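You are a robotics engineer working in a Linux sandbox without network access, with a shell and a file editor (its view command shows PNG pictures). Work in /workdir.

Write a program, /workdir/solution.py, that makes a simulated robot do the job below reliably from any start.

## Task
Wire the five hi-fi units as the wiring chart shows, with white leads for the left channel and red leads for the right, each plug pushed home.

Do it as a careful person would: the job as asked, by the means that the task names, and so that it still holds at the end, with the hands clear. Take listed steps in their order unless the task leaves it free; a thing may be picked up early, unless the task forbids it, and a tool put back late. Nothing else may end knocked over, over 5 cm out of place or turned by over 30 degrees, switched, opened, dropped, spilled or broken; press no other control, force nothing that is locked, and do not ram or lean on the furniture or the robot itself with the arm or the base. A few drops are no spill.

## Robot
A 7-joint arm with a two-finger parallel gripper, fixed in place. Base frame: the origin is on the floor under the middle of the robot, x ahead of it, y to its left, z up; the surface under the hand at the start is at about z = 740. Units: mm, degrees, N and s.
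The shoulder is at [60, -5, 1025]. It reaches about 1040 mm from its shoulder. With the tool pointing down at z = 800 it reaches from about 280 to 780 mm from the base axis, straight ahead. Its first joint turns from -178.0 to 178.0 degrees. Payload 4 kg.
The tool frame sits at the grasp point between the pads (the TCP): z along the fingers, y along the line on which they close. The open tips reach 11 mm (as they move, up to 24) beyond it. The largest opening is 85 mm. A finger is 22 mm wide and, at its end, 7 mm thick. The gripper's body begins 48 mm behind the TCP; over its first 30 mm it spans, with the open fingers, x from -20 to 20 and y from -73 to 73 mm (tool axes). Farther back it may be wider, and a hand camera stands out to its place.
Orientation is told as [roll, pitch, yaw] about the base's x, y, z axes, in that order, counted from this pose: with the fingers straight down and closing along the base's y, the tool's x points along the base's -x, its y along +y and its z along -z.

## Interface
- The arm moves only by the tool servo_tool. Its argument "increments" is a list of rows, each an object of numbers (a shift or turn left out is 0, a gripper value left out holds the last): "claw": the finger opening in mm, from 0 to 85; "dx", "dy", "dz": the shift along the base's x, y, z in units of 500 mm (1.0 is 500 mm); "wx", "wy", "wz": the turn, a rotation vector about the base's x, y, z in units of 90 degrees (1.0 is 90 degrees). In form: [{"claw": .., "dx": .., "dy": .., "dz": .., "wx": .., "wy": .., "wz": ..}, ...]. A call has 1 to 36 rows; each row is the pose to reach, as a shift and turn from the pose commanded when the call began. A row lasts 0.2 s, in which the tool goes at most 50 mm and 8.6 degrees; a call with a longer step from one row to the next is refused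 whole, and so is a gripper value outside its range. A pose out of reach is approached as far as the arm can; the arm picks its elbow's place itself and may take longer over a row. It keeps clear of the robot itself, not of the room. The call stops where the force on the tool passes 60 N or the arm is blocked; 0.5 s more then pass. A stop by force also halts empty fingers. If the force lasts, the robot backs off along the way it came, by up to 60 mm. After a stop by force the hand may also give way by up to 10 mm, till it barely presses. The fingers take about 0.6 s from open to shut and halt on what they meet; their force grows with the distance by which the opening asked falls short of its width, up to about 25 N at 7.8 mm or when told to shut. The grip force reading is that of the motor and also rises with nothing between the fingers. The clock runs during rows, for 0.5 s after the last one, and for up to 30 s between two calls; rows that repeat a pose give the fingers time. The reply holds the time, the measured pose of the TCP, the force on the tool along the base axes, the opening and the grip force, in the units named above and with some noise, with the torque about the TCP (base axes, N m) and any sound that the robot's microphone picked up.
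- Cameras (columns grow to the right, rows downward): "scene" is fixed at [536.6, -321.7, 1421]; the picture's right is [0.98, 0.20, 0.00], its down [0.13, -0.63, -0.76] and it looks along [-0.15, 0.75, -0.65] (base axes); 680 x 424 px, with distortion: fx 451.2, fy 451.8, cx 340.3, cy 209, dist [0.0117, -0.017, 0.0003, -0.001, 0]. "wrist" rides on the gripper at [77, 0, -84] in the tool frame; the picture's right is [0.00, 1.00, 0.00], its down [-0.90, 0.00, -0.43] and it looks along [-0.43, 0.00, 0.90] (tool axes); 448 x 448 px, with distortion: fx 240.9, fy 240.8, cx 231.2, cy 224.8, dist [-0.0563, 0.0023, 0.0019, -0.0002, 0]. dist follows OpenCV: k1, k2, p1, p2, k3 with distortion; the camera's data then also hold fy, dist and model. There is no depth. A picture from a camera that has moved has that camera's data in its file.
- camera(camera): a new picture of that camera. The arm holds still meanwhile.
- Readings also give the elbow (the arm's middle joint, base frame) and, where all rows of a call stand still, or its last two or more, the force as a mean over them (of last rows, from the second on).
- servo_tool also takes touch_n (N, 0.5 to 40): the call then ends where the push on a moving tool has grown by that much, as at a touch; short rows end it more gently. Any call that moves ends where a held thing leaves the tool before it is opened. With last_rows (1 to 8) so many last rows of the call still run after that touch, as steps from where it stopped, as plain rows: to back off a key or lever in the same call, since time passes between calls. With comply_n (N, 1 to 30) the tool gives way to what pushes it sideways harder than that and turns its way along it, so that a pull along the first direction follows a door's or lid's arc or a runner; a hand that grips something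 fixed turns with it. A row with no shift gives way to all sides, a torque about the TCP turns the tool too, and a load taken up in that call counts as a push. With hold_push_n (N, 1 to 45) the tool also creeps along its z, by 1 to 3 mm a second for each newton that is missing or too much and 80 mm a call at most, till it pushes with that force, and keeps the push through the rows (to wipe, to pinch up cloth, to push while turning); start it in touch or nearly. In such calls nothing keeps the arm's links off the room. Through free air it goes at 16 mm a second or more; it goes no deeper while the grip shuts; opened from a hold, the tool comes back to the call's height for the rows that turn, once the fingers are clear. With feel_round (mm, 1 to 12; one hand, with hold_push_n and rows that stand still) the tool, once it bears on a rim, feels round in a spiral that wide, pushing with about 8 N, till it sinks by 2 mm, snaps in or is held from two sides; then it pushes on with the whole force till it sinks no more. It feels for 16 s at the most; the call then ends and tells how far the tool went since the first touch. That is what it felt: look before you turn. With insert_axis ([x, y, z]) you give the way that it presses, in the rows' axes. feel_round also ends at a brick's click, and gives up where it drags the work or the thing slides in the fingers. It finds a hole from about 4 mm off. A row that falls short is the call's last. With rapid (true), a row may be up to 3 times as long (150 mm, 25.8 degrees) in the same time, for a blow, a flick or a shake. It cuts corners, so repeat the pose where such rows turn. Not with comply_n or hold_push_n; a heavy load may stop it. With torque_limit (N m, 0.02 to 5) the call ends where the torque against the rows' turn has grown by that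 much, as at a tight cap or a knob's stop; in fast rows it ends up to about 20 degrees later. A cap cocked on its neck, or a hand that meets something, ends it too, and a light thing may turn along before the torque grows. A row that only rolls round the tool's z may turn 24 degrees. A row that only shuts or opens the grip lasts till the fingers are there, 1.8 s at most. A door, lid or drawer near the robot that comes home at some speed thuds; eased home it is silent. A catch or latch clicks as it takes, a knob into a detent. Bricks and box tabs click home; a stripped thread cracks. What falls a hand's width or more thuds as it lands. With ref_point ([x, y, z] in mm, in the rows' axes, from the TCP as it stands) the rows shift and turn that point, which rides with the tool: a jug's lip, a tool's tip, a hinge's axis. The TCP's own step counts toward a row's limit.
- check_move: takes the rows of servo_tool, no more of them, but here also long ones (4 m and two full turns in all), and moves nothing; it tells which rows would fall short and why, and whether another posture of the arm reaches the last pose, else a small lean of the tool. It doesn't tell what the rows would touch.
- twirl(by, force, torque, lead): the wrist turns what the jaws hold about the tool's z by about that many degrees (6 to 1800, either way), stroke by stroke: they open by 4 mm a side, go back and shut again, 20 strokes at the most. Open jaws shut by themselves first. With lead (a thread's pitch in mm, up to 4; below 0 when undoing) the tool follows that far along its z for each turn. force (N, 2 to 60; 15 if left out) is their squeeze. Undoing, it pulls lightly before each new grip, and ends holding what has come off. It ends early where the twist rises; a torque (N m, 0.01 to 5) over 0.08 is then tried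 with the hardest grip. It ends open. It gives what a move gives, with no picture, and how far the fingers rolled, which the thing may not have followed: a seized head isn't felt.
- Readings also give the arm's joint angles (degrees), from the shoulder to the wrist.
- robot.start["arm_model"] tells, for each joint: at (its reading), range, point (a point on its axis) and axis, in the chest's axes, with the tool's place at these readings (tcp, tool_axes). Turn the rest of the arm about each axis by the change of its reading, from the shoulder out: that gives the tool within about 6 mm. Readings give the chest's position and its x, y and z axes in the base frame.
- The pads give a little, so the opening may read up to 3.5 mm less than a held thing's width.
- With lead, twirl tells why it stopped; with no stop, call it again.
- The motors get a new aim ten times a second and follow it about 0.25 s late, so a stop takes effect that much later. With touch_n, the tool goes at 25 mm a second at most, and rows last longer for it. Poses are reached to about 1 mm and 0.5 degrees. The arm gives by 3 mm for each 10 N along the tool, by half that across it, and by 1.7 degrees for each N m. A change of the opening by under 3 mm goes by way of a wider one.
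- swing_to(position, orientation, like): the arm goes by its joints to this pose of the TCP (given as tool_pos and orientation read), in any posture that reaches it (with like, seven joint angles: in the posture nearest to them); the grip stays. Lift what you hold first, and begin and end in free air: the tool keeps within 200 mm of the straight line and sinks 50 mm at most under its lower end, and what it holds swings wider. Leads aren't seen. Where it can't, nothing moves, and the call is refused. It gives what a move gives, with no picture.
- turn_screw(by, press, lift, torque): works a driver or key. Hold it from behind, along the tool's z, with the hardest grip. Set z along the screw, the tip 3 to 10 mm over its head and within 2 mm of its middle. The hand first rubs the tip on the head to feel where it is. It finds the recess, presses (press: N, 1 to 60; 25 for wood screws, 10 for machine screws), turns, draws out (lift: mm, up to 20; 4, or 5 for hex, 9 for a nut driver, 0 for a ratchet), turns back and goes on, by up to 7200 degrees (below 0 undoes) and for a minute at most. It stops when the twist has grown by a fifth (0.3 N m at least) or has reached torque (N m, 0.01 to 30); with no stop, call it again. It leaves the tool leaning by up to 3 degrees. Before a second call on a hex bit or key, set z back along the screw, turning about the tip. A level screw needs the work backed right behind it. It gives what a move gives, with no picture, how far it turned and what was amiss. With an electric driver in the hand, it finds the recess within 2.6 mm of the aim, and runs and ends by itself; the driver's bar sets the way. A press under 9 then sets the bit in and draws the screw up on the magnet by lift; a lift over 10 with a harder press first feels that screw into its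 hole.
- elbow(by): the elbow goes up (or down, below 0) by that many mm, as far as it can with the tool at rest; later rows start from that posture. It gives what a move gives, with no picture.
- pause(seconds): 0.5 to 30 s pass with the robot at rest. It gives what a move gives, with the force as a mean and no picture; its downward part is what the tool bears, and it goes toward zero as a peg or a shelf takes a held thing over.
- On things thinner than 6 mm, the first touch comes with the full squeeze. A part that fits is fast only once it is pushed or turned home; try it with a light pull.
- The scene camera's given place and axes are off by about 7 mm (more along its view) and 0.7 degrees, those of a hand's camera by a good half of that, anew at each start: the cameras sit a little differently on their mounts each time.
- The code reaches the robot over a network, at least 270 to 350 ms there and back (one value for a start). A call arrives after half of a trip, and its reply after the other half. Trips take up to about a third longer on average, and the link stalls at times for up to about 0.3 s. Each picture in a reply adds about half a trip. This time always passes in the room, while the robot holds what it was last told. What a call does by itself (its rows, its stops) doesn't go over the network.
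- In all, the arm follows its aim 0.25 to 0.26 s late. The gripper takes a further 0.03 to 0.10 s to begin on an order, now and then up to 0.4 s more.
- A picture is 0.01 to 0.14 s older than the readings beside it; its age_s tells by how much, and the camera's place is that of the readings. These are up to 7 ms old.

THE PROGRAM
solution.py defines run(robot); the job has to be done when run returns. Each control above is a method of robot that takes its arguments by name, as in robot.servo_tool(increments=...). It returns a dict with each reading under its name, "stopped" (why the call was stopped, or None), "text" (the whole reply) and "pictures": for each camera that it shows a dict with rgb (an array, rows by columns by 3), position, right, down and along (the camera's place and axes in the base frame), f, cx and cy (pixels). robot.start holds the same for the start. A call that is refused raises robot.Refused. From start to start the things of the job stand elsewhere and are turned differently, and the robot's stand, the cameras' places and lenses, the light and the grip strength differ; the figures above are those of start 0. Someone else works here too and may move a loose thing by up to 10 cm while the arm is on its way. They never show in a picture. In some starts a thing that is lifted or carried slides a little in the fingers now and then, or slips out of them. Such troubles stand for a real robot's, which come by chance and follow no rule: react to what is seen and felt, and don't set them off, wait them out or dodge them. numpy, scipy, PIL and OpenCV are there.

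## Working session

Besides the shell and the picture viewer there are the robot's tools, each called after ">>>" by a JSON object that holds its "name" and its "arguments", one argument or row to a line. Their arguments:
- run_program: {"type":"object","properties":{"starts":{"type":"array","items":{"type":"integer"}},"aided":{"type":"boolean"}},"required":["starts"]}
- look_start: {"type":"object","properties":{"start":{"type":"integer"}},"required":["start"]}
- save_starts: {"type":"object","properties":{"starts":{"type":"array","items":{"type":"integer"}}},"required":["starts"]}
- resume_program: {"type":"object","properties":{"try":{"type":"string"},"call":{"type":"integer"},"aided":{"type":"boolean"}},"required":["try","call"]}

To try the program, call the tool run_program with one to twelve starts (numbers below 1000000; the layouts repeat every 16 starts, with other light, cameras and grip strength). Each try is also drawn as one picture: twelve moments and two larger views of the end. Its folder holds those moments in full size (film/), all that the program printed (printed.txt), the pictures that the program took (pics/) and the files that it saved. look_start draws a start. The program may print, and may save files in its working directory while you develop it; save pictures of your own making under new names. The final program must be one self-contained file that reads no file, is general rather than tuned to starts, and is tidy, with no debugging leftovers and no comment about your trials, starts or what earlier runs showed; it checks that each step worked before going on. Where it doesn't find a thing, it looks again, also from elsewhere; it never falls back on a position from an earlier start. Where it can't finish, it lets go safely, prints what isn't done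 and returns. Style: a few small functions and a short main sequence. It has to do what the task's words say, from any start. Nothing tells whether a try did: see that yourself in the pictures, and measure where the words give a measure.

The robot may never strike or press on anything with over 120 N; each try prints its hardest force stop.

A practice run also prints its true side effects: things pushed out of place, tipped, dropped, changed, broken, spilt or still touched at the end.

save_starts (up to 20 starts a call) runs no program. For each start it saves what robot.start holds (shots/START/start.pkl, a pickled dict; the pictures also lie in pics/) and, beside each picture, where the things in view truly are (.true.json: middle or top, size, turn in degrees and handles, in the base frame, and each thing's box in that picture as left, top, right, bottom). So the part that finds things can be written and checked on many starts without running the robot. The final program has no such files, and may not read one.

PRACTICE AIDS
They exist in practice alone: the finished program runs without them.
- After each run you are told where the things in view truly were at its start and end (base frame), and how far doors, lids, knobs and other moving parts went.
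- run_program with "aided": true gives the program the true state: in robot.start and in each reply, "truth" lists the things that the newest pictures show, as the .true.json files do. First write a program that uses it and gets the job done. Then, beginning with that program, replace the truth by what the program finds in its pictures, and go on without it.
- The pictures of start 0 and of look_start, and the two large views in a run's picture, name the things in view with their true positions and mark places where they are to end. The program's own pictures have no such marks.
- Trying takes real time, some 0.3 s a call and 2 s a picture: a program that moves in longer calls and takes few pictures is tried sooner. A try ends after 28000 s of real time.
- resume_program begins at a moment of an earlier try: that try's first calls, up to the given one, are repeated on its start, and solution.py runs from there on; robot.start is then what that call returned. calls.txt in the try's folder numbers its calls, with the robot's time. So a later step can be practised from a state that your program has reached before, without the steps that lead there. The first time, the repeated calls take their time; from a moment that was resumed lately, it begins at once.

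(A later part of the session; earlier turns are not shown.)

```bash
cd /workdir && sed -n '/^def check_gap/,$p' src/e_hand.py
```

```text
def check_gap(arm, least=11.5, most=16.0):
    if not least < arm.gap < most:
        raise Trouble("the fingers do not hold the right thing")


def pick(arm, marks, plug, lean, landing):
    """Takes a loose plug by its barrel and draws it out from under other cables; gives its pose in the hand."""
    yaw = heading(plug.axis)
    point = plug.centre + turn(yaw) @ [landing.along, landing.aside, 0]
    floor = land(arm, point, yaw, lean, landing.opening, unit(marks.eye - point))
    astride, at_barrel = (hand_at(plug.centre + along * plug.axis, yaw, lean, floor + 0.8)
                          for along in (landing.along, 0 if landing.along < 0 else -4))
    if not -7 <= landing.along <= 2:
        arm.move(astride, astride, astride, at_barrel, step=5, claw=OPENING - 1, touch_n=8)
    elif abs(landing.aside) > 1:
        arm.move(astride)
    arm.grip(0)
    check_gap(arm)
    held = in_hand(arm.pose, plug.centre + min(floor, 2.0) * UP)
    if landing.pinned or landing.cost > 0.05:
        back = landing.pinned * np.clip(plug.centre[0] - PARKED + 22, 0, 45)
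        start = shifted(arm.aim, 4 * UP)
        drawn = Pose(start.origin + 12 * UP - back * plug.axis, start.axes @ turn(0, -back / 5))
        if not arm.move(start, drawn, shifted(drawn, 35 * UP), step=5, touch_n=7):
            arm.move(start, step=5, touch_n=3)
            raise Trouble("the lead is caught")
    return held


def push_home(arm, held, socket):
    """Feels the plug into the socket and pushes it to the end; tells whether it snapped in."""
    def at(depth):
        return hand_for(held, socket + depth * AHEAD)

    arm.move(at(AT_THE_DOOR), at(-41), at(HOME - 12), step=(5, 2, 5), touch_n=7)
    if "snap" not in arm.reading["text"] and compose(arm.pose, held).origin[0] > -41:
        arm.move(at(HOME + 17), step=2, touch_n=18)
    print('   pushed', (compose(arm.pose, held).origin - socket).round(1), 'snap' in arm.reading['text'])  #DBG
    return "snap" in arm.reading["text"]


def leave_plug(arm):
    arm.go(arm.aim, arm.aim, shifted(arm.aim, [-12, 0, 70]), step=20, claw=OPENING + 1)


def plug_in(arm, colour, held, socket):
    """Pushes the held plug home and lets go; after each miss it looks how the plug sits and aims anew."""
    tip_x = None
    for offset in (0 * UP, 0 * UP, 3 * UP, -3 * UP, 2.5 * LEFT, -2.5 * LEFT):
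        check_gap(arm)
        held = compose(inverse(arm.pose), slid_plug(arm.look(), colour, compose(arm.pose, held), tip_x))
        _dbg_hand(arm, colour, held, socket)  #DBG
        if held.axes[0, 0] < np.cos(np.radians(35)) or not has_room(hand_for(held, socket + (HOME - 4) * AHEAD)):
            raise Trouble("the plug sits badly in the fingers")
        if push_home(arm, held, socket + offset):
            return leave_plug(arm)
        tip_x = 0.5 if abs(compose(arm.pose, held).origin[0] + TO_TIP) < 8 else None
    raise Trouble("the plug did not go in")


def carry(arm, held, socket):
    """Takes the plug over the other leads to before its socket."""
    lifted = shifted(arm.aim, [-6, 0, CARRYING_HEIGHT - compose(arm.aim, held).origin[2]])
    arm.go(lifted, hand_for(held, [AT_THE_DOOR - 20, socket[1], CARRYING_HEIGHT]), step=(15, 25))
    if np.linalg.norm(arm.force) > 12:
        raise Trouble("the lead is caught")


def take_hold(arm, socket, depth):
    """Grips a plug that sticks out of its socket; gives its pose in the hand."""
    held = in_hand(hand_at(np.zeros(2), 0, 10, 0), (TABLE + BARREL_RADIUS) * UP)
    grip = hand_for(held, socket + depth * AHEAD)
    arm.travel([shifted(grip, [-15, 0, 80]), grip], claw=OPENING + 1)
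    arm.go(grip, step=5, touch_n=4)
    arm.grip(0)
    return held


def parking_place(plug, others):
    """Where the plug can lie beyond the wired cables' loops: about in line with its cable, and clear of the others."""
    line = plug.centre[1] + 0.3 * plug.axis[1] * (PARKED - plug.centre[0])
    places = np.array([[PARKED, y, TABLE + BARREL_RADIUS] for y in range(-320, 321, 5)])
    return places[np.argmin(abs(places[:, 1] - line) + 3 * np.maximum(30 - distance_from(others, places), 0))]


def park(arm, held, place):
    """Draws the held plug back to this place, or as far as its cable allows, and lowers it to the table."""
    if arm.gap > 3:
        x, _, z = compose(arm.aim, held).origin
        drawn = shifted(arm.aim, [min(AT_THE_DOOR - 10 - x, 0), 0, max(TABLE + 25 - z, 0)])
        if arm.move(drawn, step=5, touch_n=15) and not arm.move(hand_for(held, place + 18 * UP), step=5, touch_n=6):
            way = np.linalg.norm(drawn.origin - arm.aim.origin)
            arm.move(between(arm.aim, drawn, 25 / max(way, 25)), step=5, touch_n=6)
        arm.move(shifted(arm.aim, UP * (place[2] + 1 - compose(arm.aim, held).origin[2])), step=4, touch_n=3)


def let_go(arm):
    """Opens the fingers and lifts them clear; a cable that has caught on them is slackened till it slips off."""
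    arm.grip(np.clip(arm.gap, OPENING + 3, 85))
    for opening in (26, 17, 26, 45, 17):
        if arm.move(shifted(arm.aim, UP * max(TABLE + 130 - arm.aim.origin[2], 0)), step=5, touch_n=6):
            return
        slack = np.clip([-100 - arm.aim.origin[0], 10 * arm.force[1], 0], -30, 30)
        arm.move(shifted(arm.aim, slack), step=5, claw=opening, touch_n=6)


def tow_options(views, plug, place):
    """(cost, hold, yaw, goal) for each hold on the plug's cable from which it can be drawn toward the place."""
    cable = trace_cable(views, plug)
    doubt = np.cumsum(1 - cable_marks(views, plug.colour, cable)) / 20
    way = unit(place - plug.centre - 35 * plug.axis)
    for i in range(4, 45):
        goal = np.clip(place + (TO_CABLE + 5 * i) * way, [-295, -330, 0], [PARKED, 300, np.inf])
        for yaw in wrap(heading(cable[i + 2] - cable[i - 2]) + np.array([0, 180])):
            beside = cable[i] + spots(range(-12, 13, 3), (-16, -13, -10, -7, 7, 10, 13, 16)) @ turn(yaw).T
            crowd = sum(cable_marks(views, colour, beside).mean() for colour in COLOURS)
            faint = 1 - cable_marks(views, plug.colour, cable[i - 3:i + 4]).mean()
            if has_room(hand_at(cable[i], yaw, 0, 0)):
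                yield 5 * crowd + faint + doubt[i] + i / 60 + abs(yaw) / 900, cable[i], yaw, goal


def tow(arm, views, plug, place, tried):
    """Draws a plug into the open by its cable."""
    options = [(cost + sum(np.linalg.norm(hold - earlier) < 20 for earlier in tried), hold, yaw, goal)
               for cost, hold, yaw, goal in tow_options(views, plug, place)]
    if not options:
        raise Trouble("there is no room to take hold of the cable")
    cost, hold, yaw, goal = min(options, key=lambda option: option[0])
    tried.append(hold)
    print('   tow', round(cost, 2), hold.round(), round(yaw), goal.round())  #DBG
    leans, end = (0, 12, -12), hand_at(goal, np.clip(yaw, -30, 30), -12, 20)
    lean = leans[arm.travel(*([hand_at(hold, yaw, lean, 130), hand_at(hold, yaw, lean, 0), end] for lean in leans),
                            claw=16)]
    land(arm, hold, yaw, lean, 16)
    arm.grip(0)
    check_gap(arm, 1, 7)
    arm.move(hand_at(hold, yaw, lean, 20), end, step=5, touch_n=6)
    arm.move(shifted(arm.aim, -13 * UP), step=5, touch_n=3)
```

```bash
cd /workdir && ls && ls src dev && cat final.sh build.sh && wc -l src/* && ls runs | tail -20
```

```text
build.sh
dev
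final.sh
pics
runs
shots
solution.py
src
src_v1
src_v2
src_v3
src_v4
src_v5
start0
dev:
around.py
cal1.py
e1.py
ed.py
flat.py
hand.py
hd.py
head.py
ik.py
l01.png
l02.png
l03.png
lib.py
log.py
log.txt
mont.py
mos.py
mos2.py
offl.py
run_collect.py
run_x.py
seq.py
sol_014.py
sol_018.py
sol_019.py
sol_dev.py
sol_final1.py
sol_final2.py
sum.sh
t1.py
t2.py
t3.py
t4.py
t5.py
t6.py
t_col.py
t_crop.py
t_edges.py
t_fp.py
t_land.py
t_lay.py
t_marks.py
t_plug.py
t_rings.py
t_rough.py
t_seat.py
t_slid.py
t_trace.py
t_x.py
verify.py
x1.py
xbuild.py
xfault.py
xfault2.py

src:
a_base.py
b_arm.py
c_rack.py
d_see.py
e_hand.py
f_main.py
#!/bin/bash
cd /workdir; cat src/a_base.py src/b_arm.py src/c_rack.py src/d_see.py src/e_hand.py src/f_main.py | grep -v '#DBG$' > solution.py
python3 -c "import solution"; wc -l solution.py; awk 'length>120{print FILENAME": "FNR": "length}' solution.py; grep -n "DBG\|_dbg\|_N\[\|say(" solution.py
#!/bin/bash
cd /workdir; cat src/a_base.py src/b_arm.py src/c_rack.py src/d_see.py src/e_hand.py dev/log.py src/f_main.py > solution.py; python3 -c "import solution" && rm -f log.txt; wc -l solution.py
  130 src/a_base.py
   97 src/b_arm.py
  171 src/c_rack.py
  163 src/d_see.py
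  268 src/e_hand.py
  261 src/f_main.py
 1090 total
024_start3204
024_start3206
024_start3207
024_start3208
024_start3209
024_start3211
024_start3212
024_start3213
024_start3214
024_start3215
025_start3201
026_start3201
027_start3201
027_start3204
027_start3209
027_start3215
028_start3202
028_start3204
028_start3205
028_start3215
```

```bash
cd /workdir && cat src/a_base.py src/b_arm.py src/c_rack.py
```

```text
"""Wires five hi-fi units with eight jack leads, as the wiring chart shows.

Work is done in the rack frame: x points into the units' fronts (x = 0), y runs
to the left along them and z is the height over the floor. Units: mm, degrees, N.
"""
import copy
import itertools
from collections import namedtuple

import cv2
import numpy as np
from scipy import ndimage
from scipy.optimize import least_squares, linear_sum_assignment
from scipy.spatial.distance import cdist
from scipy.spatial.transform import Rotation

CHART = [(("streamer", "OUT"), ("selector", "IN 1")),
         (("tuner", "OUT"), ("selector", "IN 2")),
         (("selector", "OUT"), ("equaliser", "IN")),
         (("equaliser", "OUT"), ("booster", "IN"))]
Unit = namedtuple("Unit", "name hue ports")
UNITS = [Unit("tuner", 217, ["OUT"]), Unit("streamer", 142, ["OUT"]),
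         Unit("selector", None, ["IN 1", "IN 2", "OUT"]),
         Unit("booster", 270, ["IN"]), Unit("equaliser", None, ["IN", "OUT"])]
COLOURS = ("white", "red")

TABLE = 740.0
UNIT_HEIGHT, UNIT_DEPTH, UNIT_STEP = 75.0, 90.0, 61.5
SOCKET_HEIGHT, SOCKET_PITCH, RING_RADIUS, RING_OVER_BORE = 34.0, 30.0, 10.65, 0.7

BARREL_RADIUS, TO_TIP, TO_CABLE, CABLE_LENGTH = 7.0, 47.0, 23.0, 360.0
MAT_COLOUR = np.array([0.36, 0.39, 0.44])

AHEAD, LEFT, UP = np.eye(3)
CAMERA_ON_HAND = np.array([-77.0, 0.0, 85.0])


class Trouble(Exception):
    """A step did not work."""


# ---------------------------------------------------------------- geometry

def turn(yaw=0.0, pitch=0.0):
    """Rotation whose x axis has this heading and rises by pitch."""
    return Rotation.from_euler("yz", [-pitch, yaw], degrees=True).as_matrix()


def wrap(angle):
    return (angle + 180.0) % 360.0 - 180.0


def grid(origin, along_rows, along_columns, rows, columns):
    i, j = np.mgrid[:rows, :columns]
    return origin + i[..., None] * np.array(along_rows) + j[..., None] * np.array(along_columns)


def ramp(value, low, high):
    return np.clip((value - low) / (high - low), 0.0, 1.0)


def peaks(score, least, window):
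    found = np.argwhere((score == ndimage.maximum_filter(score, window)) & (score > least))
    return sorted(map(tuple, found), key=lambda at: -score[at])


def unit(vector):
    return vector / np.linalg.norm(vector, axis=-1, keepdims=True)


def heading(vector):
    return np.degrees(np.arctan2(vector[1], vector[0]))


Pose = namedtuple("Pose", "origin axes")
BASE = Pose(np.zeros(3), np.eye(3))


def shifted(pose, by):
    return Pose(pose.origin + by, pose.axes)


def compose(outer, inner):
    return Pose(outer.origin + outer.axes @ inner.origin, outer.axes @ inner.axes)


def inverse(pose):
    return Pose(-pose.origin @ pose.axes, pose.axes.T)


def spin(start, end):
    return Rotation.from_matrix(end.axes @ start.axes.T).as_rotvec(degrees=True)


def between(start, end, share):
    axes = Rotation.from_rotvec(share * spin(start, end), degrees=True).as_matrix() @ start.axes
    return Pose(start.origin + share * (end.origin - start.origin), axes)


class View:
    """A picture and its camera's pose in a frame, corrected for the camera's mount."""

    def __init__(self, picture, frame=BASE, mount=np.zeros(6)):
        axes = np.column_stack([picture["right"], picture["down"], picture["along"]])
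        self.picture, self.layers = picture, picture["rgb"].astype(np.float32)
        self.eye = (picture["position"] + axes @ mount[:3] - frame.origin) @ frame.axes
        self.axes = frame.axes.T @ axes @ Rotation.from_rotvec(mount[3:], degrees=True).as_matrix()

    def project(self, points):
        p = self.picture
        x, y, z = np.moveaxis((points - self.eye) @ self.axes, -1, 0)
        x, y = x / np.maximum(z, 1.0), y / np.maximum(z, 1.0)
        k1, k2, p1, p2, k3 = p.get("dist", np.zeros(5))
        r = np.minimum(x * x + y * y, 2.5)
        gain = 1 + r * (k1 + r * (k2 + r * k3))
        column = x * gain + 2 * p1 * x * y + p2 * (r + 2 * x * x)
        row = y * gain + 2 * p2 * x * y + p1 * (r + 2 * y * y)
        return np.stack([column * p["f"] + p["cx"], row * p.get("fy", p["f"]) + p["cy"]], -1)

    def shows(self, points):
        pixels = self.project(points)
        return ((pixels > 2) & (pixels < np.array(self.layers.shape[1::-1]) - 3)).all(-1)

    def sample(self, points):
        """The picture's layers at an array of points; zero outside the picture."""
        pixels = np.clip(self.project(points), -9, 4000).astype(np.float32)
        values = cv2.remap(self.layers, pixels.reshape(-1, *pixels.shape[-2:]), None, cv2.INTER_CUBIC)
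        return np.maximum(values, 0).reshape(*pixels.shape[:-1], -1)


# ---------------------------------------------------------------- the arm

class Arm:
    """Moves the hand to poses in a frame. The hand's x points away from its camera, its z up the tool."""

    def __init__(self, robot):
        self.robot, self.reading = robot, robot.start
        self.frame, self.mount = BASE, np.zeros(6)
        self.commanded = self.pose

    @property
    def pose(self):
        axes = Rotation.from_euler("xyz", self.reading["orientation"], degrees=True).as_matrix()
        return compose(inverse(self.frame), Pose(np.array(self.reading["tool_pos"]), axes))

    @property
    def aim(self):
        return compose(inverse(self.frame), self.commanded)

    @property
    def gap(self):
        return self.reading["finger_gap"]

    @property
    def force(self):
        return np.array(self.reading["contact_force"]) @ self.frame.axes

    def note(self, reading, goal):
        """Keeps track of the commanded pose, from which the rows count; tells whether the call ran to its end."""
        self.reading = reading
        arrived = not reading["stopped"] and "out of reach" not in reading["text"]
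        trust = 0.3 * (np.linalg.norm(self.force) < 3) if arrived else 1.0
        self.commanded = compose(self.frame, between(goal, self.pose, trust))
        return arrived

    def look(self):
        return View(self.robot.camera(camera="wrist")["pictures"]["wrist"], self.frame, self.mount)

    def rows(self, poses, **extra):
        start = self.aim
        return [dict(zip(("dx", "dy", "dz"), (self.frame.axes @ (pose.origin - start.origin) / 500).tolist()),
                     **dict(zip(("wx", "wy", "wz"), (self.frame.axes @ spin(start, pose) / 90).tolist())), **extra)
                for pose in poses]

    def move(self, *poses, step=40.0, claw=None, **options):
        """Goes through the poses on straight lines, by that step a row; tells whether it got there."""
        path, extra = [], {} if claw is None else {"claw": float(claw)}
        for start, end, size in zip((self.aim, *poses), poses, np.broadcast_to(step, len(poses))):
            count = int(max(np.linalg.norm(end.origin - start.origin) / size, np.linalg.norm(spin(start, end)) / 8))
            path += [between(start, end, share) for share in np.linspace(0, 1, count + 2)[1:]]
        parts = [path[i:i + 36] for i in range(0, len(path), 36)]
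        return all(self.note(self.robot.servo_tool(increments=self.rows(part, **extra), **options), part[-1])
                   for part in parts)

    def go(self, *poses, **options):
        if not self.move(*poses, **options):
            raise Trouble("the arm was stopped on its way")

    def grip(self, opening):
        self.move(self.aim, self.aim, claw=opening)

    def reaches(self, poses):
        return "every row is in reach" in self.robot.check_move(increments=self.rows(poses))["text"]

    def swing(self, side, flipped):
        """Changes posture high over the table, if there is a way: the elbow to one side, the wrist flipped or not."""
        rest = Pose(np.array([-180.0, np.clip(self.pose.origin[1], -150, 150), TABLE + 250]), turn())
        goal = compose(self.frame, rest)
        bearing = heading(goal.origin - 60 * AHEAD)
        wrist = [150 * side, -60, 27 * side] if flipped else [-45 * side, 55, -140 * side]
        like = np.array([bearing + 35 * side, 38, 50 * side, 100, *wrist])
        like[6] = np.clip(like[6] + wrap(heading(goal.axes[:, 0]) - bearing), -160, 160)
        orientation = Rotation.from_matrix(goal.axes).as_euler("xyz", degrees=True)
        self.move(shifted(self.aim, UP * max(TABLE + 230 - self.pose.origin[2], 0)))
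        try:
            self.note(self.robot.swing_to(position=goal.origin.tolist(), orientation=orientation.tolist(),
                                          like=like.tolist()), rest)
        except self.robot.Refused as why:  #DBG
            print('REFUSED', why)  #DBG
        except self.robot.Refused:
            pass

    def travel(self, *plans, claw=None):
        """Each plan is a pose in free air and the poses to follow. Takes the empty hand as near as it gets to the
        start of the first plan that is in reach, changing posture if need be, and gives that plan's number."""
        for posture in (None, (-1, True), (1, True), (1, False), (-1, False)):
            if posture:
                self.swing(*posture)
            for number, plan in enumerate(plans):
                if self.reaches(plan):
                    self.move(plan[0], claw=claw)
                    if self.reading["stopped"]:
                        raise Trouble("the arm was stopped on its way")
                    return number
        raise Trouble("a pose is out of reach")


# ---------------------------------------------------------------- the units

def socket_plan():
    """Each socket's name (unit, port, colour) and about where it lies along the rack."""
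    plan, y = {}, 0.0
    for box in UNITS:
        for port, colour in itertools.product(box.ports, COLOURS):
            plan[box.name, port, colour] = y
            y -= SOCKET_PITCH
        y -= UNIT_STEP - SOCKET_PITCH
    middle = min(plan.values()) / 2
    return {name: y - middle for name, y in plan.items()}


def paint(rgb, hue):
    """How much each pixel looks like strong paint of this hue, or like black for no hue."""
    h, s, v = np.moveaxis(cv2.cvtColor(rgb / 255, cv2.COLOR_RGB2HSV), -1, 0)
    if hue is None:
        return ramp(v, 0.36, 0.24) * ramp(s, 0.5, 0.35) * (v > 0.01)
    return ramp(abs(wrap(h - hue)), 28, 16) * ramp(s, 0.33, 0.48) * ramp(v, 0.04, 0.1)


def rack_evidence(view, axes, cell=6.0):
    """For rack origins on a grid with these axes: how well the units' colours fit the view."""
    places = grid([380.0, -900.0, 0.0], [cell, 0, 0], [0, cell, 0], 80, 300) @ axes.T
    top, front, ground = (view.sample(places + UP * (TABLE + h)) for h in (UNIT_HEIGHT, 14.0, 0.0))
    total = 0.0
    for box in UNITS[:-1]:
        ys = [y for name, y in socket_plan().items() if name[0] == box.name]
        width = round((np.ptp(ys) + 40) / cell)
        for rgb, x, depth, weight in ((top, UNIT_DEPTH / 2, UNIT_DEPTH, 0.18), (front, 0, cell, 0.07),
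                                      (ground, -40, 60, -0.15)):
            share = ndimage.uniform_filter(paint(rgb, box.hue), (round(depth / cell), width))
            total = total + weight * ndimage.shift(share, (-x / cell, -np.mean(ys) / cell), order=1)
    at = np.unravel_index(np.argmax(total), total.shape)
    return total[at], Pose(places[at], axes)


def rough_rack(pictures):
    """The rack frame to within a few centimetres, or None if no picture shows the units."""
    found = [rack_evidence(View(picture), turn(yaw)) for picture in pictures for yaw in range(-120, 121, 3)]
    score, frame = max(found, key=lambda pair: pair[0])
    return frame if score > 0.36 else None


def centre_ring(view, centre):
    """Fits the rim of a socket's coloured ring: its middle in space, or None if it is not round."""
    angles = np.radians(np.arange(0, 360, 7.5))
    spokes = np.column_stack([0 * angles, np.cos(angles), np.sin(angles)])
    basis = np.column_stack([np.ones_like(angles), spokes[:, 1:], np.cos(2 * angles), np.sin(2 * angles)])
    radii = np.arange(7.5, 14.5, 0.125)
    for _ in range(3):
        rgb = view.sample(centre + spokes[:, None] * radii[:, None])
        contrast = np.median(rgb[:, 0] - rgb[:, -1], axis=0)
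        level = rgb @ contrast / (np.linalg.norm(contrast) + 1e-6)
        fall = -ndimage.gaussian_filter1d(level, 3, axis=1, order=1)
        fall = np.maximum(fall - 0.5 * fall.max(1, keepdims=True), 0) + 1e-9
        rim = fall @ radii / fall.sum(1)
        shape = np.linalg.lstsq(basis, rim, rcond=None)[0]
        centre = view.eye + (centre + [0, shape[1], shape[2]] - view.eye) * RING_RADIUS / shape[0]
    return centre if np.std(basis @ shape - rim) < 0.3 and np.median(np.ptp(level, axis=1)) > 10 else None


def find_rings(view, planes):
    """(middle, colour) of the socket rings that the view shows near these planes x = const."""
    radius = np.hypot(*np.mgrid[-15:16, -15:16])
    pattern = (ramp(radius, 3.2, 4.2) - 0.75 * ramp(radius, RING_RADIUS - 0.5, RING_RADIUS + 0.5))
    guesses, rings = [], []
    for x in planes:
        face = grid([x, view.eye[1] - 250, TABLE - 15], UP, [0, 1, 0], 100, 500)
        rgb = view.sample(face)
        level = rgb[..., 0] + 1.5 * np.maximum(rgb[..., 0] - rgb[..., 1:].max(-1), 0)
        match = cv2.matchTemplate(level, pattern.astype(np.float32), cv2.TM_CCOEFF_NORMED)
        guesses += [(match[i, j], face[i + 15, j + 15]) for i, j in peaks(match, 0.7, 11)]
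    for _, guess in sorted(guesses, key=lambda pair: -pair[0]):
        if all(np.linalg.norm(view.project(guess) - view.project(ring)) > 8 for ring, _ in rings):
            centre = centre_ring(view, guess)
            if centre is not None:
                r, g, _ = view.sample(centre + np.array([[[0, 7.0, 0], [0, -7.0, 0]]]))[0].mean(0)
                rings.append((centre, "red" if r > 1.7 * g else "white"))
    return rings


def rack_from_rings(rings):
    """The rack frame that lays the plan of the sockets onto these rings."""
    points = np.array([point for point, _ in rings])
    line = least_squares(lambda k: np.polyval(k, points[:, 1]) - points[:, 0], [0, 0], loss="cauchy", f_scale=3).x
    axes = turn(-np.degrees(np.arctan(line[0])))
    along = points @ axes[:, 1]

    def misfit(shift):
        return sum(min(min(abs(y + shift - seen) for name, y in socket_plan().items() if name[2] == colour), 10)
                   for seen, (_, colour) in zip(along, rings))

    shift = min(np.arange(-150, 150.0), key=misfit)
    return Pose(axes @ [line[1] * axes[0, 0], shift, 0], axes)


def adjust(sightings, frame):
    """From rings seen in many pictures: the rack frame, the camera's mount and the sockets."""
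    plan = socket_plan()

    def unpack(v):
        rack = compose(frame, Pose(np.array([v[6], 0, 0]), turn(v[7])))
        return rack, v[:6], {name: np.array([0, y, v[8]]) for name, y in zip(plan, v[9:])}

    def misses(v):
        rack, mount, sockets = unpack(v)
        errors = [View(picture, rack, mount).project(np.array([sockets[name] for name in seen])) - list(seen.values())
                  for picture, seen in sightings if seen]
        return np.concatenate([np.ravel(np.vstack(errors)), v[:3] / 40, v[3:6] / 4])

    fit = least_squares(misses, [0.0] * 8 + [TABLE + SOCKET_HEIGHT, *plan.values()], loss="soft_l1", f_scale=0.3)
    if np.median(abs(fit.fun)) > 0.4:
        raise Trouble("the views of the sockets do not agree")
    return unpack(fit.x)


def name_rings(view, planes):
    """Where in the picture the view shows each socket."""
    return {name: view.project(point) for point, colour in find_rings(view, planes)
            for name, y in socket_plan().items()
            if name[2] == colour and abs(point[1] - y) < 13 and abs(point[0]) < 15}


def view_sockets(arm, y, yaw, pitch):
    axes = turn(yaw, pitch)
    eye = [0, y, TABLE + SOCKET_HEIGHT] - 190 * axes @ turn(0, -69)[:, 0]
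    arm.travel([Pose(eye - axes @ CAMERA_ON_HAND, axes)])
    return arm.look().picture


def measure_sockets(arm):
    """Looks along the rack from many sides; sets the arm's frame and camera mount, returns the sockets."""
    pictures = [view_sockets(arm, y, 0, 32) for y in (-210, 0, 210)]
    rings = [ring for picture in pictures for ring in find_rings(View(picture, arm.frame), range(-50, 51, 10))]
    if len(rings) < 8:
        raise Trouble("too few sockets are in sight")
    arm.frame = compose(arm.frame, rack_from_rings(rings))
    rounds = [[(150, -22, 5), (90, 22, 32), (0, 0, 0), (-90, -22, 32), (-150, 22, 5)],
              [(-260, 0, 25), (-110, 0, 25), (110, 0, 25), (260, 0, 25)]]
    for stations in rounds:
        pictures += [view_sockets(arm, *station) for station in stations]
        sightings = [(picture, name_rings(View(picture, arm.frame), (-6, 0, 6))) for picture in pictures]
        if all(any(name in seen for _, seen in sightings) for name in socket_plan()):
            arm.frame, arm.mount, sockets = adjust(sightings, arm.frame)
            return {name: point - RING_OVER_BORE * UP for name, point in sockets.items()}
    raise Trouble("some sockets are not in sight")


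def glances(arm):
    """Pictures in which to seek the units: those of the start, then new ones from round about."""
    yield arm.robot.start["pictures"].values()
    for bearing in (0, 50, -50):
        arm.frame = Pose(turn(bearing) @ [600, 0, 0], turn(bearing))
        arm.travel([Pose(np.array([-220, 0, TABLE + 340]), turn(0, 15))])
        yield arm.look().picture, arm.robot.camera(camera="scene")["pictures"]["scene"]


def find_sockets(arm):
    """Finds the rack and gives each socket's place in its frame."""
    for frame in filter(None, map(rough_rack, glances(arm))):
        arm.frame = frame
        arm.swing(-1, True)
        try:
            return measure_sockets(arm)
        except Trouble as trouble:
            print(f"Looking again: {trouble}.")
    raise Trouble("the units' sockets were not found")
```

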